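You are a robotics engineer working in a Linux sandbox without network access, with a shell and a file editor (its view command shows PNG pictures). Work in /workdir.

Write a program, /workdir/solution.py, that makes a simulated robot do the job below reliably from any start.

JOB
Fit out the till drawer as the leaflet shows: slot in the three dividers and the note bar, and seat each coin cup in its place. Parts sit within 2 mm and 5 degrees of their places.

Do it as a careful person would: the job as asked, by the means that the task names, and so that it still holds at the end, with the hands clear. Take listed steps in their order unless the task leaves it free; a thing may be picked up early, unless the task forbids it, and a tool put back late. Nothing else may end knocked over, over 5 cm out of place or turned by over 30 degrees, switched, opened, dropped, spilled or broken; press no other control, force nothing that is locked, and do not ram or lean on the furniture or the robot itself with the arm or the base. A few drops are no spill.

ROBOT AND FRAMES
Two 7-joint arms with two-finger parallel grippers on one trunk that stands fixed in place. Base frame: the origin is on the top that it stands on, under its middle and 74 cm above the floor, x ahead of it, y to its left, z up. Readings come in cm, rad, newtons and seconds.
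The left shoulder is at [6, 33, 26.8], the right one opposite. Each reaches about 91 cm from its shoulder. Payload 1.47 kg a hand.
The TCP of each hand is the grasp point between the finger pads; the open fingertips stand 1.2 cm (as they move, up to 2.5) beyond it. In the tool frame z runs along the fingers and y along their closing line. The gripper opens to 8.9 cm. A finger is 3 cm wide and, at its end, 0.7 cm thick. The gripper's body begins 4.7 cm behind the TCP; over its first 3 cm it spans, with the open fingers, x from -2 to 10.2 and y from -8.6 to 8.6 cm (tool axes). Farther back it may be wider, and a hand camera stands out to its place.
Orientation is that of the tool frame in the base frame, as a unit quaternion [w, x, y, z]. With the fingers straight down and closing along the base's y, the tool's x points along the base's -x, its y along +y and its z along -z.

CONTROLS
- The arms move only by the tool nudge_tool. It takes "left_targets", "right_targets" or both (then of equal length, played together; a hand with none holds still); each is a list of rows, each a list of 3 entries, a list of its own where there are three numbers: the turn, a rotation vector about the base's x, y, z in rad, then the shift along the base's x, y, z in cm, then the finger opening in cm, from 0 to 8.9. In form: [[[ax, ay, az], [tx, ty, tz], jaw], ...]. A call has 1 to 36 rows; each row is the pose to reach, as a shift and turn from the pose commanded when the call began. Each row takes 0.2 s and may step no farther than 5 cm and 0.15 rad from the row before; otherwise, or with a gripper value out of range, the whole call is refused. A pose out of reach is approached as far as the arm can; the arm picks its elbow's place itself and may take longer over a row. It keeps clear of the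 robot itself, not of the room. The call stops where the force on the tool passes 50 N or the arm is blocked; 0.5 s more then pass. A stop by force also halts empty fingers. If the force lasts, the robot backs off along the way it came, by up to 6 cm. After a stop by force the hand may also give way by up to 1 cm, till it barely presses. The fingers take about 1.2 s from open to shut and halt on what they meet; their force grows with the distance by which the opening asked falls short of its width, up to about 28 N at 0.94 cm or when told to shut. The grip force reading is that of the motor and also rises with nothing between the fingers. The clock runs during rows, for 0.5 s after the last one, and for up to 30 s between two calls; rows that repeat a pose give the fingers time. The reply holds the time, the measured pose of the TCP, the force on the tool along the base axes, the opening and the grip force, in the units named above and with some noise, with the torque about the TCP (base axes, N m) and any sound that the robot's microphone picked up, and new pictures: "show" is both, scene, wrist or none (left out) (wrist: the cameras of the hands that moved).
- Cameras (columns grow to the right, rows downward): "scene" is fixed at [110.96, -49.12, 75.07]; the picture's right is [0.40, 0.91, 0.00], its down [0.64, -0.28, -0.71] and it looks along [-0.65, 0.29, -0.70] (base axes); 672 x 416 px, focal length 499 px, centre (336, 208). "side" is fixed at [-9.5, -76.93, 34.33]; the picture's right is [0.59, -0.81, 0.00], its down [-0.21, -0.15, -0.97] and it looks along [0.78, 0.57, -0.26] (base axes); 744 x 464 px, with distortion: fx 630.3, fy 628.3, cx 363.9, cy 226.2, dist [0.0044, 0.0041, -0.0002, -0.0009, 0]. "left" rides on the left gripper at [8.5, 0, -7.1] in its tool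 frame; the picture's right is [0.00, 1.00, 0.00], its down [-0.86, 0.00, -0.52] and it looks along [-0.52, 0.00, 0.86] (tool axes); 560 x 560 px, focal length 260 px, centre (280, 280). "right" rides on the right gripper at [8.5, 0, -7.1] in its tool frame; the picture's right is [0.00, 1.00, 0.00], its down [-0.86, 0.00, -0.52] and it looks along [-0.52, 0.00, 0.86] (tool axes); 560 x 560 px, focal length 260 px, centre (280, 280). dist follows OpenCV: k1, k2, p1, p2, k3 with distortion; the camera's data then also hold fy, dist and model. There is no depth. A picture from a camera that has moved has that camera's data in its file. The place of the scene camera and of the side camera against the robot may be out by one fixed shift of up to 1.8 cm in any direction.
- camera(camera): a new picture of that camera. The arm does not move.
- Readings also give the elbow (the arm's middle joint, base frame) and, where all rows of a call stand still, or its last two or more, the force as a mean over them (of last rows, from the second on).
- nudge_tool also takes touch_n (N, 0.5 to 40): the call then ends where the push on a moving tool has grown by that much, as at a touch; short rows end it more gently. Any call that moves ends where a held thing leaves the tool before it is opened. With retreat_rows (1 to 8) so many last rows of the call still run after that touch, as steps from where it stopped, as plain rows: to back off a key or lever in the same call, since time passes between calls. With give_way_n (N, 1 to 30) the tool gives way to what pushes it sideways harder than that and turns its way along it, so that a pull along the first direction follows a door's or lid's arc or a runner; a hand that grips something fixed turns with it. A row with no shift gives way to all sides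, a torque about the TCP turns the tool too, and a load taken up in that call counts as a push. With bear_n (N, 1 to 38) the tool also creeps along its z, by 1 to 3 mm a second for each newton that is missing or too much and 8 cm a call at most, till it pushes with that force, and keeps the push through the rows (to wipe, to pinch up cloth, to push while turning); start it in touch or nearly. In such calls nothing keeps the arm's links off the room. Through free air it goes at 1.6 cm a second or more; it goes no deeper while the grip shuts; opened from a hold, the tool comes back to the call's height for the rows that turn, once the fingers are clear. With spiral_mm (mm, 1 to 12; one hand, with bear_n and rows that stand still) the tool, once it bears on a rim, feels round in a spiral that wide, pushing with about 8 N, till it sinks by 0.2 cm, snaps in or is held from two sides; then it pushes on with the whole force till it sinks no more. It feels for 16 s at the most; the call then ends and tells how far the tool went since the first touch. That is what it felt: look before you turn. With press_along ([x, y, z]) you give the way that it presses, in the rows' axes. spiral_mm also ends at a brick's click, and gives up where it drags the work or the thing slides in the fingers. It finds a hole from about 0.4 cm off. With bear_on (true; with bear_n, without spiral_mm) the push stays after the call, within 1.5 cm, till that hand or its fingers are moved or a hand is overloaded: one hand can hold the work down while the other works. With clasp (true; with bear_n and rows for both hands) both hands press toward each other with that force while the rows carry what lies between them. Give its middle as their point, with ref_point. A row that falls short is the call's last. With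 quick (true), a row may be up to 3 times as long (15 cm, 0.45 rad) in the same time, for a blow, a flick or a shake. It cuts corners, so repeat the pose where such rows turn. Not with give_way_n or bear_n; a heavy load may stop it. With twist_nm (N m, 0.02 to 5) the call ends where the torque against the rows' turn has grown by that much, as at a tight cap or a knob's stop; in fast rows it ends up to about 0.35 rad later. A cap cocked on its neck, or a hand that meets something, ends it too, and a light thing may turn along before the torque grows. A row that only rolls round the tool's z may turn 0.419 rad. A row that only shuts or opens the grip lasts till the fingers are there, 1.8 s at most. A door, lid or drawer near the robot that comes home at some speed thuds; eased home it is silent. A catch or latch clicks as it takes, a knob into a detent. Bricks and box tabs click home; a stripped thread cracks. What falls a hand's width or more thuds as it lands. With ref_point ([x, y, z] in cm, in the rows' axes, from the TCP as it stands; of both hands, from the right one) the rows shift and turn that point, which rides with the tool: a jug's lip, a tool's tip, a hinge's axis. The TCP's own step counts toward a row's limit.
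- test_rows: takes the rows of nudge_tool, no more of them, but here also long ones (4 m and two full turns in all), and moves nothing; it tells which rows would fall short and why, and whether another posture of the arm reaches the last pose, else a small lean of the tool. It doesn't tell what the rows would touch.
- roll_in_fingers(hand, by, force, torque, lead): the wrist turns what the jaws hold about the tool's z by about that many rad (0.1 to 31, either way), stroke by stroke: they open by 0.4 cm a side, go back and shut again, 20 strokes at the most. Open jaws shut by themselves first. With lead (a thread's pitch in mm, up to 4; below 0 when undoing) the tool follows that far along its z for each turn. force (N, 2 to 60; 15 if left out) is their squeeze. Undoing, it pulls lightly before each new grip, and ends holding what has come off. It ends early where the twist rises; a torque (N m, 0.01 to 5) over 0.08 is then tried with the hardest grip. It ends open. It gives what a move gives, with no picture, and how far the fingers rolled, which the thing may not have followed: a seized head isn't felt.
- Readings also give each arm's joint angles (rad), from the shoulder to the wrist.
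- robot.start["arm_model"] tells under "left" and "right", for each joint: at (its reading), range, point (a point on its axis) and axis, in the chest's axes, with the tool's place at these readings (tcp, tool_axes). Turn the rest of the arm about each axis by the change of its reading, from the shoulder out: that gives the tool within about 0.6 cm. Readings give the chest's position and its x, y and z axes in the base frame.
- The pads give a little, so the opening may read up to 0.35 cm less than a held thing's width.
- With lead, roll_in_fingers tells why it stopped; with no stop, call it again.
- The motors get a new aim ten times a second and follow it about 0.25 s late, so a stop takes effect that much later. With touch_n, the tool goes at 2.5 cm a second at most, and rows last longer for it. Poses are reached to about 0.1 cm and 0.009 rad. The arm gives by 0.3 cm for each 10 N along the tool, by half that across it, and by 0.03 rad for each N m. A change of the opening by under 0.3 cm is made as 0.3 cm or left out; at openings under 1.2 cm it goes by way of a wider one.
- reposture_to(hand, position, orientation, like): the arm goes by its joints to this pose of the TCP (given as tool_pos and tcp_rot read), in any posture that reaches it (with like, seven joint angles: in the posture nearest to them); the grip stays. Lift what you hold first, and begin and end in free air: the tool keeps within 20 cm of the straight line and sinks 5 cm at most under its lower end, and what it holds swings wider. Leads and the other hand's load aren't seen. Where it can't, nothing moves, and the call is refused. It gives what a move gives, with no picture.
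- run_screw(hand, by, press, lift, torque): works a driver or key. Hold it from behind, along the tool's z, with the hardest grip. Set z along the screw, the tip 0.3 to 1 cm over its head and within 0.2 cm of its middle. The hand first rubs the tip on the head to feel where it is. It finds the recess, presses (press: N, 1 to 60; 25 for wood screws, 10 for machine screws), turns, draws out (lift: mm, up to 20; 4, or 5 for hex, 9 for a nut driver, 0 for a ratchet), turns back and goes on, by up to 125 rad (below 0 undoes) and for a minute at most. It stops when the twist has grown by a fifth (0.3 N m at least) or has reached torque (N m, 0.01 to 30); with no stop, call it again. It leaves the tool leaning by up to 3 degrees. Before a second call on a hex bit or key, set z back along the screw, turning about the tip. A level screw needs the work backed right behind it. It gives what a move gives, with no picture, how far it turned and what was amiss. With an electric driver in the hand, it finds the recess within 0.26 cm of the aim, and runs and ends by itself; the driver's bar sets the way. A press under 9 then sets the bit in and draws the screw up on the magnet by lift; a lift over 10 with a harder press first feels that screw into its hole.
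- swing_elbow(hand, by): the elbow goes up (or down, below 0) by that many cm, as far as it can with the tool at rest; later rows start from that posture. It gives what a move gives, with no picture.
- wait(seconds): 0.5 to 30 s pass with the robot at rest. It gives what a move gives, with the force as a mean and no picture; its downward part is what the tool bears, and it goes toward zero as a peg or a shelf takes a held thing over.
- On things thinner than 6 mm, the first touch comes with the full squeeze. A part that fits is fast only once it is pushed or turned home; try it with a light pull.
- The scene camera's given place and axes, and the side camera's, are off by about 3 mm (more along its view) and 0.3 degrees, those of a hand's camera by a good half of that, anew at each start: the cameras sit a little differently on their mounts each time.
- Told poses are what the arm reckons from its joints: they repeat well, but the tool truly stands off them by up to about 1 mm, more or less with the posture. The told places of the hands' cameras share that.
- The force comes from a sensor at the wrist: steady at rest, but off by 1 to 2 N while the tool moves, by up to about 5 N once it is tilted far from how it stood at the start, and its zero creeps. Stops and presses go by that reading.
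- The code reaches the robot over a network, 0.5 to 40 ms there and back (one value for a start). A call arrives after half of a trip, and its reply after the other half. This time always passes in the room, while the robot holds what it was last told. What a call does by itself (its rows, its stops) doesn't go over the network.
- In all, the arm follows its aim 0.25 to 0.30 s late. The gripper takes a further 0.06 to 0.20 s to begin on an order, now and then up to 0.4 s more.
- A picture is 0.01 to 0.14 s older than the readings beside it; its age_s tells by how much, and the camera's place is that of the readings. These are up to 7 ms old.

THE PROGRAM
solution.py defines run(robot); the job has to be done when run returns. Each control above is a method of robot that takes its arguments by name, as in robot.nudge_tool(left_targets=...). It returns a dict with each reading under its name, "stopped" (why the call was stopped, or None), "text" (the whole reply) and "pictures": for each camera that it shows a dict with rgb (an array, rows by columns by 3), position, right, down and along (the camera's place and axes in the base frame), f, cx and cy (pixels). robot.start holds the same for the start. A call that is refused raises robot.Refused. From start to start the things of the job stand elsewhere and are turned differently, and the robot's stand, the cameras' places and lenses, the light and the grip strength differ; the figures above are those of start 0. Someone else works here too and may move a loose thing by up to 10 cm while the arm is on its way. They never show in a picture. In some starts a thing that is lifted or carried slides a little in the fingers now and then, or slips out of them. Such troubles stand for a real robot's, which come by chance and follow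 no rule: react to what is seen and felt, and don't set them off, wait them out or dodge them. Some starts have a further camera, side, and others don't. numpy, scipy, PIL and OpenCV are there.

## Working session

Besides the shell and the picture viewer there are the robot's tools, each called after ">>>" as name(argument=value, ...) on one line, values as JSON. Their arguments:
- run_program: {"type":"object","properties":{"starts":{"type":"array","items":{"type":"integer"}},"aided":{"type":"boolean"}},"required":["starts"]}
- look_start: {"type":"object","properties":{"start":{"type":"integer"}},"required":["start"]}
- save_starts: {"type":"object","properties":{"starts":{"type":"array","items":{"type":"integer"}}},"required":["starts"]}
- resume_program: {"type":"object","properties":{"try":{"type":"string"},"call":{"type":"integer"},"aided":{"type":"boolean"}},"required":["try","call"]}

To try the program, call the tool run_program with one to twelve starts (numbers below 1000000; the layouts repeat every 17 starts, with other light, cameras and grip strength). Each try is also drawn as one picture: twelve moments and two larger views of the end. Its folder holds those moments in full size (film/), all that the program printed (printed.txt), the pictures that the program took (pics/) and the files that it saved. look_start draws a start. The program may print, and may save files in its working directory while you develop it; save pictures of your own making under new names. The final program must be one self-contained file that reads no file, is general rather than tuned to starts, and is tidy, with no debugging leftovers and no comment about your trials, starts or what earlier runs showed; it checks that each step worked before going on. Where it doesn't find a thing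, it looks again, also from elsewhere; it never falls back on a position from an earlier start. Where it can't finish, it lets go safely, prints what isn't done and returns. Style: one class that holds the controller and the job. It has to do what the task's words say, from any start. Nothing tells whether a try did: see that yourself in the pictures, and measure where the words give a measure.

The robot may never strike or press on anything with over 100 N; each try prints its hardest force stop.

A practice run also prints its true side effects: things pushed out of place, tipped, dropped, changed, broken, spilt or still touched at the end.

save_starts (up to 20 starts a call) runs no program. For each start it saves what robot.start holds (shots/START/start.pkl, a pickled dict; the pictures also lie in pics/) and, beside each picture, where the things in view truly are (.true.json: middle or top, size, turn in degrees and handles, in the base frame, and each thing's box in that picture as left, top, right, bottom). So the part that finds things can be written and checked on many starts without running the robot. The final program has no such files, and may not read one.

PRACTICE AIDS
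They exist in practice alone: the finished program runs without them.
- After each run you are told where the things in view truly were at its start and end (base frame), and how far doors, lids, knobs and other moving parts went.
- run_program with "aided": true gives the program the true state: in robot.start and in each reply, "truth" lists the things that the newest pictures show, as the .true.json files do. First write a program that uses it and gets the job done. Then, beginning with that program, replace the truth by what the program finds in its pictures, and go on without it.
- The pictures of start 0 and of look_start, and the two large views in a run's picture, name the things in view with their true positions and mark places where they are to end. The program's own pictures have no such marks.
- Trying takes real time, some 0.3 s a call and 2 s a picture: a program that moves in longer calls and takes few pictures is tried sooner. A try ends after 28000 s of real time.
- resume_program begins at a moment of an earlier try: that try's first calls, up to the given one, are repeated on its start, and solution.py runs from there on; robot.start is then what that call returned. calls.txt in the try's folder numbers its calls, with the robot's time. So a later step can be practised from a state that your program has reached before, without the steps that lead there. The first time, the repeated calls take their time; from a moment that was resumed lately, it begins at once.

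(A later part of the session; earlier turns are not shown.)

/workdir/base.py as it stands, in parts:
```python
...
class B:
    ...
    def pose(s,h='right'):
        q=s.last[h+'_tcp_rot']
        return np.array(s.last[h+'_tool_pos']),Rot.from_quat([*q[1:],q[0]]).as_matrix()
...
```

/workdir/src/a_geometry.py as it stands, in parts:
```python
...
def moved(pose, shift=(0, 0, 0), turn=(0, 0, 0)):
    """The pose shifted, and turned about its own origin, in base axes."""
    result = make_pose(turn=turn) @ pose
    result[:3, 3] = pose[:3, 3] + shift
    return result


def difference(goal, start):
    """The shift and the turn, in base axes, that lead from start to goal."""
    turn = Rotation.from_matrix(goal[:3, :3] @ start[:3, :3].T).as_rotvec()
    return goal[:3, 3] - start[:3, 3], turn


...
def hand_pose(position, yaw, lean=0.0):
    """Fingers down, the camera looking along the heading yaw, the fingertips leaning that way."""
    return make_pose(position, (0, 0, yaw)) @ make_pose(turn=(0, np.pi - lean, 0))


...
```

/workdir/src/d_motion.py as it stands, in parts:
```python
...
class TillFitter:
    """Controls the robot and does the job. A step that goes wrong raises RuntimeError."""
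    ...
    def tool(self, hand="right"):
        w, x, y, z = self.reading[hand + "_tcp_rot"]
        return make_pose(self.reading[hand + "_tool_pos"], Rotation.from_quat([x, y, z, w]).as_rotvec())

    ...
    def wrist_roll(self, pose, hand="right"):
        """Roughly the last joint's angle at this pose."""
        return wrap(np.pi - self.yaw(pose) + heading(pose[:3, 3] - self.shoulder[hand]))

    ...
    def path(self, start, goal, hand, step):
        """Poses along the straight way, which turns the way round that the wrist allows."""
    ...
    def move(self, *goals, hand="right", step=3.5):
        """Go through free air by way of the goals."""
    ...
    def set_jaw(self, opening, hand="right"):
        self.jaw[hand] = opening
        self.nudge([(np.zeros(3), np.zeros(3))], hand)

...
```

>>> run_program(starts=[1,2,3,5,7,10,11,12,14,15,16,25])

```text
start 1: the program ran to its end; ended at 39 s after 24 calls; force stops 0; side effects: none; picture: runs/004_start1/film.png
truly, at the start (base frame, cm): till drawer middle [54.5, -15.0, 2.8], turned 0.0 degrees; walnut coin divider middle [27.0, -23.1, 2.9], turned 98.0 degrees; birch note divider middle [22.8, -23.7, 2.9], turned 98.0 degrees; birch note divider middle [31.3, -22.5, 2.9], turned -82.0 degrees; walnut note bar middle [35.7, -21.9, 3.5], turned 98.0 degrees; red coin cup middle [79.1, -9.2, 3.6], turned -167.0 degrees; yellow coin cup middle [77.1, -37.3, 3.1], turned 9.0 degrees; blue coin cup middle [73.3, -22.5, 3.6], turned -21.0 degrees; till drawer leaflet middle [59.0, 14.1, 13.3], turned -10.0 degrees; divider parts board middle [29.2, -22.8, 1.3], turned 8.0 degrees
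truly, at the end (base frame, cm): till drawer middle [54.5, -15.0, 2.8], turned 0.0 degrees; walnut coin divider middle [27.0, -23.1, 2.9], turned 98.0 degrees; birch note divider middle [22.8, -23.7, 2.9], turned 98.0 degrees; birch note divider middle [31.3, -22.5, 2.9], turned -82.0 degrees; walnut note bar middle [35.7, -21.9, 3.5], turned 98.0 degrees; red coin cup middle [79.1, -9.2, 3.6], turned -167.0 degrees; yellow coin cup middle [77.1, -37.3, 3.1], turned 9.0 degrees; blue coin cup middle [73.3, -22.5, 3.6], turned -21.0 degrees; coin cup board middle [76.6, -22.1, 0.6], turned 6.0 degrees; till drawer leaflet middle [59.0, 14.1, 13.3], turned -10.0 degrees; divider parts board middle [29.2, -22.8, 1.3], turned 8.0 degrees; cabinet bottom panel middle [72.5, -5.8, -20.1], turned 0.0 degrees; counter door blank middle [36.5, -5.8, -20.1], turned 0.0 degrees
[0.126, 0.215, 0.176, 1.716, -0.04, 1.218, 0.311]
[0.035, 0.211, 0.33, 1.906, -0.079, 1.038, -1.175]
[0.23, 0.164, 0.038, 1.953, -0.005, 1.025, 1.847]
[0.34, -0.815, 0.101, 2.812, 0.077, 1.145, 1.944]
[0.714, -0.717, -0.225, 2.773, -0.173, 1.08, 0.627]
[0.574, 0.459, -0.475, 1.592, 0.223, 1.145, 0.051]
[0.45, 0.726, -0.421, 1.302, 0.302, 0.929, 0.009]
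[0.382, 0.948, -0.6, 0.831, 0.478, 1.47, 1.518]
[0.443, 0.045, 0.312, 1.99, -0.141, 0.883, -2.66]

start 2: the program ran to its end; ended at 38 s after 24 calls; force stops 0; side effects: none; picture: runs/004_start2/film.png
truly, at the start (base frame, cm): till drawer middle [55.0, -15.0, 2.8], turned -4.0 degrees; walnut coin divider middle [27.5, -23.3, 2.9], turned 94.0 degrees; birch note divider middle [23.2, -23.6, 2.9], turned 94.0 degrees; birch note divider middle [31.8, -23.0, 2.9], turned -86.0 degrees; walnut note bar middle [36.2, -22.7, 3.5], turned 94.0 degrees; red coin cup middle [81.6, -12.8, 3.6], turned 130.0 degrees; yellow coin cup middle [72.2, -35.4, 3.3], turned -18.0 degrees; blue coin cup middle [78.4, -22.6, 3.6], turned 2.0 degrees; till drawer leaflet middle [57.1, 13.7, 13.3], turned 3.0 degrees; divider parts board middle [29.7, -23.1, 1.3], turned 4.0 degrees
truly, at the end (base frame, cm): till drawer middle [55.0, -15.0, 2.8], turned -4.0 degrees; walnut coin divider middle [27.5, -23.3, 2.9], turned 94.0 degrees; birch note divider middle [23.2, -23.6, 2.9], turned 94.0 degrees; birch note divider middle [31.8, -23.0, 2.9], turned -86.0 degrees; walnut note bar middle [36.2, -22.7, 3.5], turned 94.0 degrees; red coin cup middle [81.6, -12.8, 3.6], turned 130.0 degrees; yellow coin cup middle [72.2, -35.4, 3.3], turned -18.0 degrees; blue coin cup middle [78.4, -22.6, 3.6], turned 2.0 degrees; till drawer leaflet middle [57.1, 13.7, 13.3], turned 3.0 degrees; coin cup board middle [78.4, -22.6, 0.6], turned 2.0 degrees; divider parts board middle [29.7, -23.1, 1.3], turned 4.0 degrees
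[0.127, 0.216, 0.175, 1.714, -0.038, 1.216, 0.309]
[0.04, 0.211, 0.326, 1.902, -0.079, 1.038, -1.166]
[0.232, 0.162, 0.038, 1.953, -0.007, 1.025, 1.843]
[0.339, -0.815, 0.105, 2.81, 0.077, 1.145, 1.946]
[0.712, -0.721, -0.229, 2.777, -0.173, 1.077, 0.625]
[0.569, 0.461, -0.469, 1.59, 0.22, 1.147, 0.056]
[0.452, 0.721, -0.417, 1.312, 0.295, 0.918, 0.01]
[0.386, 0.939, -0.597, 0.846, 0.478, 1.459, 1.517]
[0.473, 0.047, 0.283, 1.986, -0.138, 0.885, -2.658]

start 3: the program ran to its end; ended at 38 s after 24 calls; force stops 0; side effects: none; picture: runs/004_start3/film.png
truly, at the start (base frame, cm): till drawer middle [54.8, -15.0, 2.8], turned 0.0 degrees; walnut coin divider middle [24.9, -19.7, 2.9], turned 107.0 degrees; birch note divider middle [20.8, -21.0, 2.9], turned 107.0 degrees; birch note divider middle [29.0, -18.5, 2.9], turned -73.0 degrees; walnut note bar middle [33.2, -17.2, 3.5], turned 107.0 degrees; red coin cup middle [71.9, -7.2, 3.3], turned -80.0 degrees; yellow coin cup middle [75.1, -31.1, 3.6], turned 85.0 degrees; blue coin cup middle [83.7, -12.6, 3.2], turned 88.0 degrees; till drawer leaflet middle [49.4, 16.5, 13.3], turned 9.0 degrees; divider parts board middle [27.0, -19.1, 1.3], turned 17.0 degrees
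truly, at the end (base frame, cm): till drawer middle [54.8, -15.0, 2.8], turned 0.0 degrees; walnut coin divider middle [24.9, -19.7, 2.9], turned 107.0 degrees; birch note divider middle [20.8, -21.0, 2.9], turned 107.0 degrees; birch note divider middle [29.0, -18.5, 2.9], turned -73.0 degrees; walnut note bar middle [33.2, -17.2, 3.5], turned 107.0 degrees; red coin cup middle [71.9, -7.2, 3.3], turned -80.0 degrees; yellow coin cup middle [75.1, -31.1, 3.6], turned 85.0 degrees; blue coin cup middle [83.7, -12.6, 3.2], turned 88.0 degrees; till drawer leaflet middle [49.4, 16.5, 13.3], turned 9.0 degrees; coin cup board middle [77.8, -20.6, 0.6], turned 11.0 degrees; divider parts board middle [27.0, -19.1, 1.3], turned 17.0 degrees
[0.159, 0.209, 0.14, 1.721, -0.031, 1.21, 0.305]
[0.07, 0.209, 0.291, 1.904, -0.066, 1.038, -1.18]
[0.258, 0.162, 0.009, 1.953, 0.002, 1.028, 1.838]
[0.33, -0.813, 0.105, 2.808, 0.086, 1.145, 1.937]
[0.707, -0.714, -0.222, 2.773, -0.164, 1.079, 0.616]
[0.567, 0.454, -0.466, 1.599, 0.222, 1.136, 0.049]
[0.452, 0.723, -0.417, 1.307, 0.291, 0.922, 0.017]
[0.379, 0.953, -0.595, 0.82, 0.473, 1.475, 1.524]
[0.555, 0.047, 0.202, 1.984, -0.14, 0.883, -2.658]

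start 5: the program ran to its end; ended at 39 s after 24 calls; force stops 0; side effects: none; picture: runs/004_start5/film.png
truly, at the start (base frame, cm): till drawer middle [55.8, -15.8, 2.8], turned 1.0 degrees; walnut coin divider middle [27.4, -20.3, 2.9], turned 87.0 degrees; birch note divider middle [23.1, -20.1, 2.9], turned 87.0 degrees; birch note divider middle [31.7, -20.6, 2.9], turned -93.0 degrees; walnut note bar middle [36.1, -20.8, 3.5], turned 87.0 degrees; red coin cup middle [75.5, -11.0, 3.6], turned -102.0 degrees; yellow coin cup middle [77.2, -34.4, 3.6], turned 98.0 degrees; blue coin cup middle [75.1, -23.0, 3.6], turned 83.0 degrees; till drawer leaflet middle [49.3, 14.5, 13.3], turned -2.0 degrees; divider parts board middle [29.6, -20.5, 1.3], turned -3.0 degrees
truly, at the end (base frame, cm): till drawer middle [55.8, -15.8, 2.8], turned 1.0 degrees; walnut coin divider middle [27.4, -20.3, 2.9], turned 87.0 degrees; birch note divider middle [23.1, -20.1, 2.9], turned 87.0 degrees; birch note divider middle [31.7, -20.6, 2.9], turned -93.0 degrees; walnut note bar middle [36.1, -20.8, 3.5], turned 87.0 degrees; red coin cup middle [75.5, -11.0, 3.6], turned -102.0 degrees; yellow coin cup middle [77.2, -34.4, 3.6], turned 98.0 degrees; blue coin cup middle [75.1, -23.0, 3.6], turned 83.0 degrees; till drawer leaflet middle [49.3, 14.5, 13.3], turned -2.0 degrees; coin cup board middle [76.7, -23.5, 0.6], turned 0.0 degrees; divider parts board middle [29.6, -20.5, 1.3], turned -3.0 degrees
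[0.185, 0.215, 0.108, 1.71, -0.021, 1.222, 0.298]
[0.096, 0.204, 0.264, 1.906, -0.059, 1.033, -1.189]
[0.279, 0.159, -0.01, 1.96, 0.0, 1.019, 1.843]
[0.347, -0.815, 0.091, 2.81, 0.073, 1.145, 1.951]
[0.707, -0.714, -0.223, 2.775, -0.164, 1.077, 0.611]
[0.565, 0.459, -0.464, 1.59, 0.216, 1.147, 0.051]
[0.454, 0.723, -0.415, 1.309, 0.288, 0.916, 0.021]
[0.382, 0.946, -0.597, 0.834, 0.471, 1.468, 1.52]
[0.583, 0.044, 0.173, 1.986, -0.138, 0.888, -2.662]

start 7: the program ran to its end; ended at 38 s after 24 calls; force stops 0; side effects: none; picture: runs/004_start7/film.png
truly, at the start (base frame, cm): till drawer middle [54.9, -17.9, 2.8], turned -1.0 degrees; walnut coin divider middle [25.8, -21.8, 2.9], turned 107.0 degrees; birch note divider middle [21.7, -23.0, 2.9], turned 107.0 degrees; birch note divider middle [29.9, -20.5, 2.9], turned -73.0 degrees; walnut note bar middle [34.1, -19.2, 3.5], turned 107.0 degrees; red coin cup middle [73.7, -11.4, 3.6], turned 4.0 degrees; yellow coin cup middle [75.3, -31.8, 3.6], turned -143.0 degrees; blue coin cup middle [74.8, -20.2, 3.6], turned -77.0 degrees; till drawer leaflet middle [52.8, 16.2, 13.3], turned 6.0 degrees; divider parts board middle [27.9, -21.1, 1.3], turned 17.0 degrees
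truly, at the end (base frame, cm): till drawer middle [54.9, -17.9, 2.8], turned -1.0 degrees; walnut coin divider middle [25.8, -21.8, 2.9], turned 107.0 degrees; birch note divider middle [21.7, -23.0, 2.9], turned 107.0 degrees; birch note divider middle [29.9, -20.5, 2.9], turned -73.0 degrees; walnut note bar middle [34.1, -19.2, 3.5], turned 107.0 degrees; red coin cup middle [73.7, -11.4, 3.6], turned 4.0 degrees; yellow coin cup middle [75.3, -31.8, 3.6], turned -143.0 degrees; blue coin cup middle [74.8, -20.2, 3.6], turned -77.0 degrees; coin cup board middle [77.7, -22.1, 0.6], turned 5.0 degrees; till drawer leaflet middle [52.8, 16.2, 13.3], turned 6.0 degrees; divider parts board middle [27.9, -21.1, 1.3], turned 17.0 degrees
[0.117, 0.215, 0.185, 1.716, -0.04, 1.218, 0.318]
[0.028, 0.216, 0.339, 1.897, -0.079, 1.044, -1.173]
[0.223, 0.164, 0.047, 1.953, -0.009, 1.028, 1.843]
[0.332, -0.813, 0.105, 2.808, 0.084, 1.147, 1.936]
[0.707, -0.717, -0.22, 2.775, -0.166, 1.079, 0.627]
[0.565, 0.457, -0.464, 1.593, 0.22, 1.143, 0.049]
[0.447, 0.728, -0.414, 1.299, 0.293, 0.93, 0.014]
[0.377, 0.951, -0.593, 0.82, 0.475, 1.477, 1.522]
[0.724, 0.045, 0.031, 1.984, -0.131, 0.888, -2.665]

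start 10: the program ran to its end; ended at 39 s after 24 calls; force stops 0; side effects: none; picture: runs/004_start10/film.png
truly, at the start (base frame, cm): till drawer middle [55.9, -15.5, 2.8], turned -3.0 degrees; walnut coin divider middle [27.2, -21.0, 2.9], turned 82.0 degrees; birch note divider middle [23.0, -20.4, 2.9], turned 82.0 degrees; birch note divider middle [31.5, -21.6, 2.9], turned -98.0 degrees; walnut note bar middle [35.8, -22.3, 3.5], turned 82.0 degrees; red coin cup middle [83.7, -11.9, 3.1], turned 96.0 degrees; yellow coin cup middle [71.3, -35.9, 3.2], turned -161.0 degrees; blue coin cup middle [80.3, -22.1, 3.6], turned -137.0 degrees; coin cup board middle [77.2, -22.1, 0.6], turned 5.0 degrees; till drawer leaflet middle [43.5, 17.4, 13.3], turned 7.0 degrees; divider parts board middle [29.4, -21.3, 1.3], turned -8.0 degrees
truly, at the end (base frame, cm): till drawer middle [55.9, -15.5, 2.8], turned -3.0 degrees; walnut coin divider middle [27.2, -21.0, 2.9], turned 82.0 degrees; birch note divider middle [23.0, -20.4, 2.9], turned 82.0 degrees; birch note divider middle [31.5, -21.6, 2.9], turned -98.0 degrees; walnut note bar middle [35.8, -22.3, 3.5], turned 82.0 degrees; red coin cup middle [83.7, -11.9, 3.1], turned 96.0 degrees; yellow coin cup middle [71.3, -35.9, 3.2], turned -161.0 degrees; blue coin cup middle [80.3, -22.1, 3.6], turned -137.0 degrees; coin cup board middle [77.2, -22.1, 0.6], turned 5.0 degrees; till drawer leaflet middle [43.5, 17.4, 13.3], turned 7.0 degrees; divider parts board middle [29.4, -21.3, 1.3], turned -8.0 degrees
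[0.12, 0.213, 0.182, 1.717, -0.038, 1.215, 0.311]
[0.033, 0.208, 0.33, 1.909, -0.077, 1.033, -1.173]
[0.227, 0.164, 0.044, 1.953, -0.009, 1.026, 1.843]
[0.328, -0.819, 0.108, 2.81, 0.086, 1.147, 1.944]
[0.712, -0.716, -0.227, 2.772, -0.166, 1.08, 0.616]
[0.574, 0.461, -0.475, 1.593, 0.223, 1.141, 0.047]
[0.456, 0.726, -0.424, 1.302, 0.295, 0.929, 0.014]
[0.398, 0.937, -0.611, 0.855, 0.475, 1.452, 1.522]
[0.489, 0.04, 0.269, 1.993, -0.138, 0.88, -2.662]

start 11: the program ran to its end; ended at 38 s after 24 calls; force stops 0; side effects: none; picture: runs/004_start11/film.png
truly, at the start (base frame, cm): till drawer middle [52.9, -17.4, 2.8], turned 1.0 degrees; walnut coin divider middle [26.4, -21.9, 2.9], turned 93.0 degrees; birch note divider middle [22.1, -22.1, 2.9], turned 93.0 degrees; birch note divider middle [30.7, -21.7, 2.9], turned -87.0 degrees; walnut note bar middle [35.1, -21.5, 3.5], turned 93.0 degrees; red coin cup middle [82.8, -10.9, 3.3], turned -15.0 degrees; yellow coin cup middle [70.0, -30.7, 3.3], turned 179.0 degrees; blue coin cup middle [76.4, -20.0, 3.6], turned 3.0 degrees; till drawer leaflet middle [45.2, 14.3, 13.3], turned 4.0 degrees; divider parts board middle [28.6, -21.8, 1.3], turned 3.0 degrees; coin cup board middle [76.4, -20.0, 0.6], turned 3.0 degrees
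truly, at the end (base frame, cm): till drawer middle [52.9, -17.4, 2.8], turned 1.0 degrees; walnut coin divider middle [26.4, -21.9, 2.9], turned 93.0 degrees; birch note divider middle [22.1, -22.1, 2.9], turned 93.0 degrees; birch note divider middle [30.7, -21.7, 2.9], turned -87.0 degrees; walnut note bar middle [35.1, -21.5, 3.5], turned 93.0 degrees; red coin cup middle [82.8, -10.9, 3.3], turned -15.0 degrees; yellow coin cup middle [70.0, -30.7, 3.3], turned 179.0 degrees; blue coin cup middle [76.4, -20.0, 3.6], turned 3.0 degrees; till drawer leaflet middle [45.2, 14.3, 13.3], turned 4.0 degrees; coin cup board middle [76.4, -20.0, 0.6], turned 3.0 degrees; divider parts board middle [28.6, -21.8, 1.3], turned 3.0 degrees
[0.127, 0.211, 0.175, 1.717, -0.04, 1.215, 0.311]
[0.038, 0.215, 0.328, 1.901, -0.08, 1.04, -1.171]
[0.234, 0.166, 0.035, 1.953, -0.005, 1.025, 1.845]
[0.335, -0.813, 0.099, 2.806, 0.08, 1.148, 1.944]
[0.716, -0.719, -0.229, 2.777, -0.173, 1.075, 0.621]
[0.581, 0.461, -0.483, 1.593, 0.229, 1.141, 0.042]
[0.459, 0.73, -0.431, 1.297, 0.302, 0.935, 0.016]
[0.393, 0.939, -0.611, 0.853, 0.485, 1.457, 1.515]
[0.258, 0.049, 0.503, 1.991, -0.159, 0.878, -2.648]

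start 12: the program ran to its end; ended at 40 s after 24 calls; force stops 0; side effects: none; picture: runs/004_start12/film.png
truly, at the start (base frame, cm): till drawer middle [54.8, -14.5, 2.8], turned -177.0 degrees; walnut coin divider middle [26.3, -22.5, 2.9], turned 85.0 degrees; birch note divider middle [22.0, -22.2, 2.9], turned 85.0 degrees; birch note divider middle [30.6, -22.9, 2.9], turned -95.0 degrees; walnut note bar middle [35.0, -23.2, 3.5], turned 85.0 degrees; red coin cup middle [82.8, -14.5, 3.6], turned -164.0 degrees; yellow coin cup middle [75.5, -35.8, 3.6], turned 128.0 degrees; blue coin cup middle [74.3, -24.8, 3.6], turned -66.0 degrees; coin cup board middle [77.6, -22.7, 0.6], turned 0.0 degrees; till drawer leaflet middle [51.5, 13.8, 13.3], turned -7.0 degrees; divider parts board middle [28.5, -22.7, 1.3], turned -5.0 degrees
truly, at the end (base frame, cm): till drawer middle [54.8, -14.5, 2.8], turned -177.0 degrees; walnut coin divider middle [26.3, -22.5, 2.9], turned 85.0 degrees; birch note divider middle [22.0, -22.2, 2.9], turned 85.0 degrees; birch note divider middle [30.6, -22.9, 2.9], turned -95.0 degrees; walnut note bar middle [35.0, -23.2, 3.5], turned 85.0 degrees; red coin cup middle [82.8, -14.5, 3.6], turned -164.0 degrees; yellow coin cup middle [75.5, -35.8, 3.6], turned 128.0 degrees; blue coin cup middle [74.3, -24.8, 3.6], turned -66.0 degrees; till drawer leaflet middle [51.5, 13.8, 13.3], turned -7.0 degrees; coin cup board middle [77.6, -22.7, 0.6], turned 0.0 degrees; divider parts board middle [28.5, -22.7, 1.3], turned -5.0 degrees
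[0.154, 0.216, 0.145, 1.712, -0.033, 1.218, 0.305]
[0.065, 0.206, 0.298, 1.906, -0.072, 1.038, -1.178]
[0.253, 0.161, 0.017, 1.96, -0.003, 1.018, 1.845]
[0.326, -0.822, 0.108, 2.813, 0.087, 1.145, 1.937]
[0.709, -0.714, -0.22, 2.773, -0.168, 1.077, 0.618]
[0.564, 0.456, -0.461, 1.597, 0.213, 1.138, 0.052]
[0.445, 0.717, -0.408, 1.311, 0.29, 0.922, 0.012]
[0.37, 0.956, -0.588, 0.81, 0.469, 1.482, 1.527]
[0.471, 0.049, 0.29, 1.983, -0.147, 0.89, -2.648]

start 14: the program ran to its end; ended at 38 s after 24 calls; force stops 0; side effects: none; picture: runs/004_start14/film.png
truly, at the start (base frame, cm): till drawer middle [54.5, -15.0, 2.8], turned 0.0 degrees; walnut coin divider middle [27.3, -22.6, 2.9], turned 96.0 degrees; birch note divider middle [23.0, -23.0, 2.9], turned 96.0 degrees; birch note divider middle [31.5, -22.1, 2.9], turned -84.0 degrees; walnut note bar middle [35.9, -21.7, 3.5], turned 96.0 degrees; red coin cup middle [80.9, -10.6, 3.6], turned 106.0 degrees; yellow coin cup middle [70.4, -36.8, 3.3], turned 40.0 degrees; blue coin cup middle [82.1, -20.7, 3.6], turned -159.0 degrees; till drawer leaflet middle [58.9, 16.4, 13.3], turned -9.0 degrees; divider parts board middle [29.4, -22.3, 1.3], turned 6.0 degrees
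truly, at the end (base frame, cm): till drawer middle [54.5, -15.0, 2.8], turned 0.0 degrees; walnut coin divider middle [27.3, -22.6, 2.9], turned 96.0 degrees; birch note divider middle [23.0, -23.0, 2.9], turned 96.0 degrees; birch note divider middle [31.5, -22.1, 2.9], turned -84.0 degrees; walnut note bar middle [35.9, -21.7, 3.5], turned 96.0 degrees; red coin cup middle [80.9, -10.6, 3.6], turned 106.0 degrees; yellow coin cup middle [70.4, -36.8, 3.3], turned 40.0 degrees; blue coin cup middle [82.1, -20.7, 3.6], turned -159.0 degrees; coin cup board middle [77.4, -23.2, 0.6], turned -4.0 degrees; divider parts board middle [29.4, -22.3, 1.3], turned 6.0 degrees; till drawer leaflet middle [58.9, 16.4, 13.3], turned -9.0 degrees
[0.12, 0.213, 0.182, 1.719, -0.044, 1.213, 0.314]
[0.033, 0.213, 0.332, 1.899, -0.077, 1.047, -1.169]
[0.227, 0.162, 0.044, 1.957, -0.01, 1.021, 1.843]
[0.335, -0.81, 0.105, 2.806, 0.08, 1.147, 1.941]
[0.709, -0.717, -0.222, 2.775, -0.166, 1.079, 0.625]
[0.565, 0.461, -0.468, 1.59, 0.227, 1.148, 0.044]
[0.454, 0.724, -0.421, 1.307, 0.293, 0.922, 0.016]
[0.374, 0.963, -0.595, 0.798, 0.475, 1.489, 1.531]
[0.532, 0.045, 0.225, 1.986, -0.14, 0.885, -2.662]

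start 15: the program ran to its end; ended at 40 s after 24 calls; force stops 0; side effects: none; picture: runs/004_start15/film.png
truly, at the start (base frame, cm): till drawer middle [53.1, -18.9, 2.8], turned -91.0 degrees; walnut coin divider middle [25.8, -24.7, 2.9], turned 92.0 degrees; birch note divider middle [21.5, -24.8, 2.9], turned 92.0 degrees; birch note divider middle [30.1, -24.5, 2.9], turned -88.0 degrees; walnut note bar middle [34.5, -24.3, 3.5], turned 92.0 degrees; red coin cup middle [82.7, -8.2, 3.2], turned -25.0 degrees; yellow coin cup middle [76.9, -34.1, 3.6], turned 119.0 degrees; blue coin cup middle [73.8, -23.5, 3.6], turned 81.0 degrees; till drawer leaflet middle [53.4, 14.6, 13.3], turned -13.0 degrees; coin cup board middle [77.4, -22.8, 0.6], turned 3.0 degrees; divider parts board middle [28.0, -24.6, 1.3], turned 2.0 degrees
truly, at the end (base frame, cm): till drawer middle [53.1, -18.9, 2.8], turned -91.0 degrees; walnut coin divider middle [25.8, -24.7, 2.9], turned 92.0 degrees; birch note divider middle [21.5, -24.8, 2.9], turned 92.0 degrees; birch note divider middle [30.1, -24.5, 2.9], turned -88.0 degrees; walnut note bar middle [34.5, -24.3, 3.5], turned 92.0 degrees; red coin cup middle [82.7, -8.2, 3.2], turned -25.0 degrees; yellow coin cup middle [76.9, -34.1, 3.6], turned 119.0 degrees; blue coin cup middle [73.8, -23.5, 3.6], turned 81.0 degrees; till drawer leaflet middle [53.4, 14.6, 13.3], turned -13.0 degrees; coin cup board middle [77.4, -22.8, 0.6], turned 3.0 degrees; divider parts board middle [28.0, -24.6, 1.3], turned 2.0 degrees; cabinet bottom panel middle [72.5, -5.8, -20.1], turned 0.0 degrees; counter door blank middle [36.5, -5.8, -20.1], turned 0.0 degrees
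[0.161, 0.215, 0.138, 1.712, -0.031, 1.218, 0.3]
[0.072, 0.208, 0.291, 1.908, -0.068, 1.035, -1.176]
[0.262, 0.164, 0.007, 1.953, -0.002, 1.025, 1.841]
[0.333, -0.813, 0.103, 2.808, 0.082, 1.145, 1.939]
[0.709, -0.721, -0.225, 2.777, -0.168, 1.08, 0.62]
[0.569, 0.461, -0.468, 1.593, 0.222, 1.143, 0.052]
[0.452, 0.721, -0.417, 1.307, 0.291, 0.922, 0.014]
[0.386, 0.946, -0.599, 0.836, 0.475, 1.464, 1.52]
[0.262, 0.054, 0.501, 1.981, -0.161, 0.894, -2.637]

start 16: the program ran to its end; ended at 39 s after 24 calls; force stops 0; side effects: none; picture: runs/004_start16/film.png
truly, at the start (base frame, cm): till drawer middle [53.9, -23.3, 2.8], turned -174.0 degrees; walnut coin divider middle [26.4, -21.8, 2.9], turned 91.0 degrees; birch note divider middle [22.1, -21.9, 2.9], turned 91.0 degrees; birch note divider middle [30.7, -21.8, 2.9], turned -89.0 degrees; walnut note bar middle [35.1, -21.7, 3.5], turned 91.0 degrees; red coin cup middle [73.6, -11.0, 3.6], turned 157.0 degrees; yellow coin cup middle [78.3, -33.4, 3.6], turned -40.0 degrees; blue coin cup middle [73.2, -23.5, 3.6], turned -113.0 degrees; till drawer leaflet middle [44.0, 16.3, 13.3], turned 6.0 degrees; divider parts board middle [28.6, -21.8, 1.3], turned 1.0 degrees; coin cup board middle [76.1, -22.3, 0.6], turned 3.0 degrees
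truly, at the end (base frame, cm): till drawer middle [53.9, -23.3, 2.8], turned -174.0 degrees; walnut coin divider middle [26.4, -21.8, 2.9], turned 91.0 degrees; birch note divider middle [22.1, -21.9, 2.9], turned 91.0 degrees; birch note divider middle [30.7, -21.8, 2.9], turned -89.0 degrees; walnut note bar middle [35.1, -21.7, 3.5], turned 91.0 degrees; red coin cup middle [73.6, -11.0, 3.6], turned 157.0 degrees; yellow coin cup middle [78.3, -33.4, 3.6], turned -40.0 degrees; blue coin cup middle [73.2, -23.5, 3.6], turned -113.0 degrees; coin cup board middle [76.1, -22.3, 0.6], turned 3.0 degrees; till drawer leaflet middle [44.0, 16.3, 13.3], turned 6.0 degrees; divider parts board middle [28.6, -21.8, 1.3], turned 1.0 degrees
[0.127, 0.213, 0.175, 1.717, -0.044, 1.215, 0.314]
[0.038, 0.215, 0.328, 1.901, -0.079, 1.042, -1.173]
[0.232, 0.162, 0.038, 1.955, -0.005, 1.023, 1.843]
[0.335, -0.813, 0.099, 2.808, 0.08, 1.143, 1.941]
[0.709, -0.721, -0.222, 2.779, -0.171, 1.077, 0.621]
[0.569, 0.457, -0.469, 1.595, 0.225, 1.143, 0.045]
[0.45, 0.726, -0.417, 1.3, 0.297, 0.927, 0.012]
[0.38, 0.953, -0.599, 0.82, 0.473, 1.477, 1.531]
[0.667, 0.047, 0.089, 1.983, -0.133, 0.888, -2.66]

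start 25: the program ran to its end; ended at 39 s after 24 calls; force stops 0; side effects: none; picture: runs/004_start25/film.png
truly, at the start (base frame, cm): till drawer middle [50.5, -16.9, 2.8], turned 1.0 degrees; walnut coin divider middle [21.3, -22.8, 2.9], turned 89.0 degrees; birch note divider middle [17.0, -22.8, 2.9], turned 89.0 degrees; birch note divider middle [25.6, -22.9, 2.9], turned -91.0 degrees; walnut note bar middle [30.0, -22.9, 3.5], turned 89.0 degrees; red coin cup middle [73.7, -15.3, 3.6], turned -8.0 degrees; yellow coin cup middle [67.1, -36.1, 3.6], turned 0.0 degrees; blue coin cup middle [72.6, -27.4, 3.6], turned -177.0 degrees; coin cup board middle [72.4, -24.2, 0.6], turned -8.0 degrees; till drawer leaflet middle [38.6, 16.3, 13.3], turned -3.0 degrees; divider parts board middle [23.5, -22.8, 1.3], turned -1.0 degrees
truly, at the end (base frame, cm): till drawer middle [50.5, -16.9, 2.8], turned 1.0 degrees; walnut coin divider middle [21.3, -22.8, 2.9], turned 89.0 degrees; birch note divider middle [17.0, -22.8, 2.9], turned 89.0 degrees; birch note divider middle [25.6, -22.9, 2.9], turned -91.0 degrees; walnut note bar middle [30.0, -22.9, 3.5], turned 89.0 degrees; red coin cup middle [73.7, -15.3, 3.6], turned -8.0 degrees; yellow coin cup middle [67.1, -36.1, 3.6], turned 0.0 degrees; blue coin cup middle [72.6, -27.4, 3.6], turned -177.0 degrees; coin cup board middle [72.4, -24.2, 0.6], turned -8.0 degrees; till drawer leaflet middle [38.6, 16.3, 13.3], turned -3.0 degrees; divider parts board middle [23.5, -22.8, 1.3], turned -1.0 degrees
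[0.171, 0.211, 0.126, 1.717, -0.03, 1.215, 0.305]
[0.084, 0.209, 0.278, 1.904, -0.068, 1.038, -1.183]
[0.267, 0.161, 0.002, 1.957, 0.0, 1.021, 1.84]
[0.339, -0.812, 0.099, 2.806, 0.079, 1.148, 1.946]
[0.714, -0.719, -0.229, 2.777, -0.173, 1.077, 0.628]
[0.565, 0.461, -0.469, 1.59, 0.229, 1.15, 0.04]
[0.459, 0.719, -0.422, 1.314, 0.291, 0.911, 0.017]
[0.38, 0.948, -0.597, 0.833, 0.482, 1.47, 1.525]
[0.712, 0.044, 0.042, 1.988, -0.129, 0.883, -2.665]
```

```bash
cd /workdir
cat src/a_geometry.py src/b_vision.py src/c_search.py src/d_motion.py > solution.py; cat >> solution.py <<'E'
def strain(f,pose):
    t=f.shoulder['right']-(pose[:3,3]-24.7*pose[:3,2]); a=t@pose[:3,2]
    return np.hypot(a,np.linalg.norm(t-a*pose[:3,2])-7.6)
def run(robot):
    f=TillFitter(robot); d=np.radians
    L=f.tool('left'); f.move(moved(L,(0,0,max(0,35-L[2,3]))),hand_pose((34,12,36),0),hand='left')
    R=f.tool(); f.move(moved(R,(0,0,max(0,30-R[2,3]))))
    home=hand_pose((48,-25,28),np.pi); q=Rotation.from_matrix(home[:3,:3]).as_quat()
    f.reading=robot.reposture_to(hand='right',position=home[:3,3].tolist(),orientation=np.roll(q,1).tolist(),like=[0,0,0,1.7,0,1.4,0])
    f.set_jaw(2.4)
    f.move(hand_pose((38,-20,20),np.pi))
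    def test(tag,g):
        ps=f.path(f.tool(),moved(g,(0,0,6)),'right',4); ps=ps[::-1][::3][::-1]+[g]
        rows=[[t.tolist(),s.tolist(),2.4] for s,t in (difference(p,f.tool()) for p in ps)]
        print(tag,round(strain(f,g),1),round(f.wrist_roll(g),2),len(rows),robot.test_rows(right_targets=rows)['text'].replace('right hand would fall short','')[:150])
    for x,y in ((17,-22.8),(21.5,-24.8),(23,-22)):
      for yaw,sg in ((90,-1),(270,1)):
        for dx,l in ((0,0),(3,0),(7,0),(0,15),(3,15),(0,25),(7,12)):
            if x>17 and (dx>3 or l>15): continue
            test((x,yaw,dx,l),hand_pose((x,y+dx,5),d(yaw),sg*d(l)))
    for yaw,l,x in ((195,-25,82.7),(195,-30,82.7),(150,-40,82.7),(240,-40,82.7),(150,-45,82.7),(240,-45,82.7),(195,-50,86),(100,0,72),(290,0,72)):
        test((yaw,l,x),hand_pose((x,-8.2,4.5),d(yaw),d(l)))
E
```

```text
(no output)
```

>>> run_program(starts=[25])

```text
start 25: the program ran to its end; ended at 12 s after 44 calls; force stops 0; side effects: none; picture: runs/005_start25/film.png
truly, at the start (base frame, cm): till drawer middle [50.5, -16.9, 2.8], turned 1.0 degrees; walnut coin divider middle [21.3, -22.8, 2.9], turned 89.0 degrees; birch note divider middle [17.0, -22.8, 2.9], turned 89.0 degrees; birch note divider middle [25.6, -22.9, 2.9], turned -91.0 degrees; walnut note bar middle [30.0, -22.9, 3.5], turned 89.0 degrees; red coin cup middle [73.7, -15.3, 3.6], turned -8.0 degrees; yellow coin cup middle [67.1, -36.1, 3.6], turned 0.0 degrees; blue coin cup middle [72.6, -27.4, 3.6], turned -177.0 degrees; coin cup board middle [72.4, -24.2, 0.6], turned -8.0 degrees; till drawer leaflet middle [38.6, 16.3, 13.3], turned -3.0 degrees; divider parts board middle [23.5, -22.8, 1.3], turned -1.0 degrees
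truly, at the end (base frame, cm): till drawer middle [50.5, -16.9, 2.8], turned 1.0 degrees; walnut coin divider middle [21.3, -22.8, 2.9], turned 89.0 degrees; birch note divider middle [17.0, -22.8, 2.9], turned 89.0 degrees; birch note divider middle [25.6, -22.9, 2.9], turned -91.0 degrees; walnut note bar middle [30.0, -22.9, 3.5], turned 89.0 degrees; red coin cup middle [73.7, -15.3, 3.6], turned -8.0 degrees; yellow coin cup middle [67.1, -36.1, 3.6], turned 0.0 degrees; blue coin cup middle [72.6, -27.4, 3.6], turned -177.0 degrees; divider parts board middle [23.5, -22.8, 1.3], turned -1.0 degrees; till drawer leaflet middle [38.6, 16.3, 13.3], turned -3.0 degrees; coin cup board middle [72.4, -24.2, 0.6], turned -8.0 degrees
(17, 90, 0, 0) 8.0 2.32 6 : row 6 (row 6: joint 4, 7 at its end (1 is at the shoulder); short by 5.1 cm and 0.0 rad; another posture of the arm reaches the last pose)
(17, 90, 3, 0) 10.0 2.45 6 : row 6 (row 6: joint 4, 7 at its end (1 is at the shoulder); short by 3.0 cm and 0.0 rad; another posture of the arm reaches the last pose)
(17, 90, 7, 0) 13.1 2.57 6 every row is in reach
(17, 90, 0, 15) 13.0 2.32 6 every row is in reach
(17, 90, 3, 15) 15.5 2.45 6 every row is in reach
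(17, 90, 0, 25) 16.7 2.32 7 every row is in reach
(17, 90, 7, 12) 17.8 2.57 6 every row is in reach
(17, 270, 0, 0) 8.0 -0.82 6 : row 6 (row 6: joint 2, 4 at its end (1 is at the shoulder); short by 3.1 cm and 0.0 rad; another posture of the arm reaches the last pose)
(17, 270, 3, 0) 10.0 -0.7 6 every row is in reach
(17, 270, 7, 0) 13.1 -0.57 6 every row is in reach
(17, 270, 0, 15) 13.0 -0.82 6 every row is in reach
(17, 270, 3, 15) 15.5 -0.7 6 every row is in reach
(17, 270, 0, 25) 16.7 -0.82 7 every row is in reach
(17, 270, 7, 12) 17.8 -0.57 6 every row is in reach
(21.5, 90, 0, 0) 10.4 2.06 6 every row is in reach
(21.5, 90, 3, 0) 11.9 2.2 6 every row is in reach
(21.5, 90, 0, 15) 14.2 2.06 6 every row is in reach
(21.5, 90, 3, 15) 16.4 2.2 6 every row is in reach
(21.5, 270, 0, 0) 10.4 -1.08 6 every row is in reach
(21.5, 270, 3, 0) 11.9 -0.95 6 every row is in reach
(21.5, 270, 0, 15) 14.2 -1.08 6 every row is in reach
(21.5, 270, 3, 15) 16.4 -0.95 6 every row is in reach
(23, 90, 0, 0) 13.0 2.14 6 every row is in reach
(23, 90, 3, 0) 14.7 2.26 6 every row is in reach
(23, 90, 0, 15) 17.2 2.14 6 every row is in reach
(23, 90, 3, 15) 19.4 2.26 6 every row is in reach
(23, 270, 0, 0) 13.0 -1.0 6 every row is in reach
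(23, 270, 3, 0) 14.7 -0.88 6 every row is in reach
(23, 270, 0, 15) 17.2 -1.0 6 every row is in reach
(23, 270, 3, 15) 19.4 -0.88 6 every row is in reach
(195, -25, 82.7) 63.4 0.05 5 every row is in reach
(195, -30, 82.7) 61.9 0.05 5 every row is in reach
(150, -40, 82.7) 64.1 0.84 5 every row is in reach
(240, -40, 82.7) 63.0 -0.73 6 every row is in reach
(150, -45, 82.7) 63.5 0.84 5 every row is in reach
(240, -45, 82.7) 62.3 -0.73 6 every row is in reach
(195, -50, 86) 61.2 0.04 6 every row is in reach
(100, 0, 72) 63.0 1.76 5 every row is in reach
(290, 0, 72) 63.0 -1.56 6 every row is in reach
```

```bash
cd /workdir; cat runs/005_start25/printed.txt | head -30
```

```text
(17, 90, 0, 0) 8.0 2.32 6 : row 6 (row 6: joint 4, 7 at its end (1 is at the shoulder); short by 5.1 cm and 0.0 rad; another posture of the arm reaches the last pose)
(17, 90, 3, 0) 10.0 2.45 6 : row 6 (row 6: joint 4, 7 at its end (1 is at the shoulder); short by 3.0 cm and 0.0 rad; another posture of the arm reaches the last pose)
(17, 90, 7, 0) 13.1 2.57 6 every row is in reach
(17, 90, 0, 15) 13.0 2.32 6 every row is in reach
(17, 90, 3, 15) 15.5 2.45 6 every row is in reach
(17, 90, 0, 25) 16.7 2.32 7 every row is in reach
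(17, 90, 7, 12) 17.8 2.57 6 every row is in reach
(17, 270, 0, 0) 8.0 -0.82 6 : row 6 (row 6: joint 2, 4 at its end (1 is at the shoulder); short by 3.1 cm and 0.0 rad; another posture of the arm reaches the last pose)
(17, 270, 3, 0) 10.0 -0.7 6 every row is in reach
(17, 270, 7, 0) 13.1 -0.57 6 every row is in reach
(17, 270, 0, 15) 13.0 -0.82 6 every row is in reach
(17, 270, 3, 15) 15.5 -0.7 6 every row is in reach
(17, 270, 0, 25) 16.7 -0.82 7 every row is in reach
(17, 270, 7, 12) 17.8 -0.57 6 every row is in reach
(21.5, 90, 0, 0) 10.4 2.06 6 every row is in reach
(21.5, 90, 3, 0) 11.9 2.2 6 every row is in reach
(21.5, 90, 0, 15) 14.2 2.06 6 every row is in reach
(21.5, 90, 3, 15) 16.4 2.2 6 every row is in reach
(21.5, 270, 0, 0) 10.4 -1.08 6 every row is in reach
(21.5, 270, 3, 0) 11.9 -0.95 6 every row is in reach
(21.5, 270, 0, 15) 14.2 -1.08 6 every row is in reach
(21.5, 270, 3, 15) 16.4 -0.95 6 every row is in reach
(23, 90, 0, 0) 13.0 2.14 6 every row is in reach
(23, 90, 3, 0) 14.7 2.26 6 every row is in reach
(23, 90, 0, 15) 17.2 2.14 6 every row is in reach
(23, 90, 3, 15) 19.4 2.26 6 every row is in reach
(23, 270, 0, 0) 13.0 -1.0 6 every row is in reach
(23, 270, 3, 0) 14.7 -0.88 6 every row is in reach
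(23, 270, 0, 15) 17.2 -1.0 6 every row is in reach
(23, 270, 3, 15) 19.4 -0.88 6 every row is in reach
```

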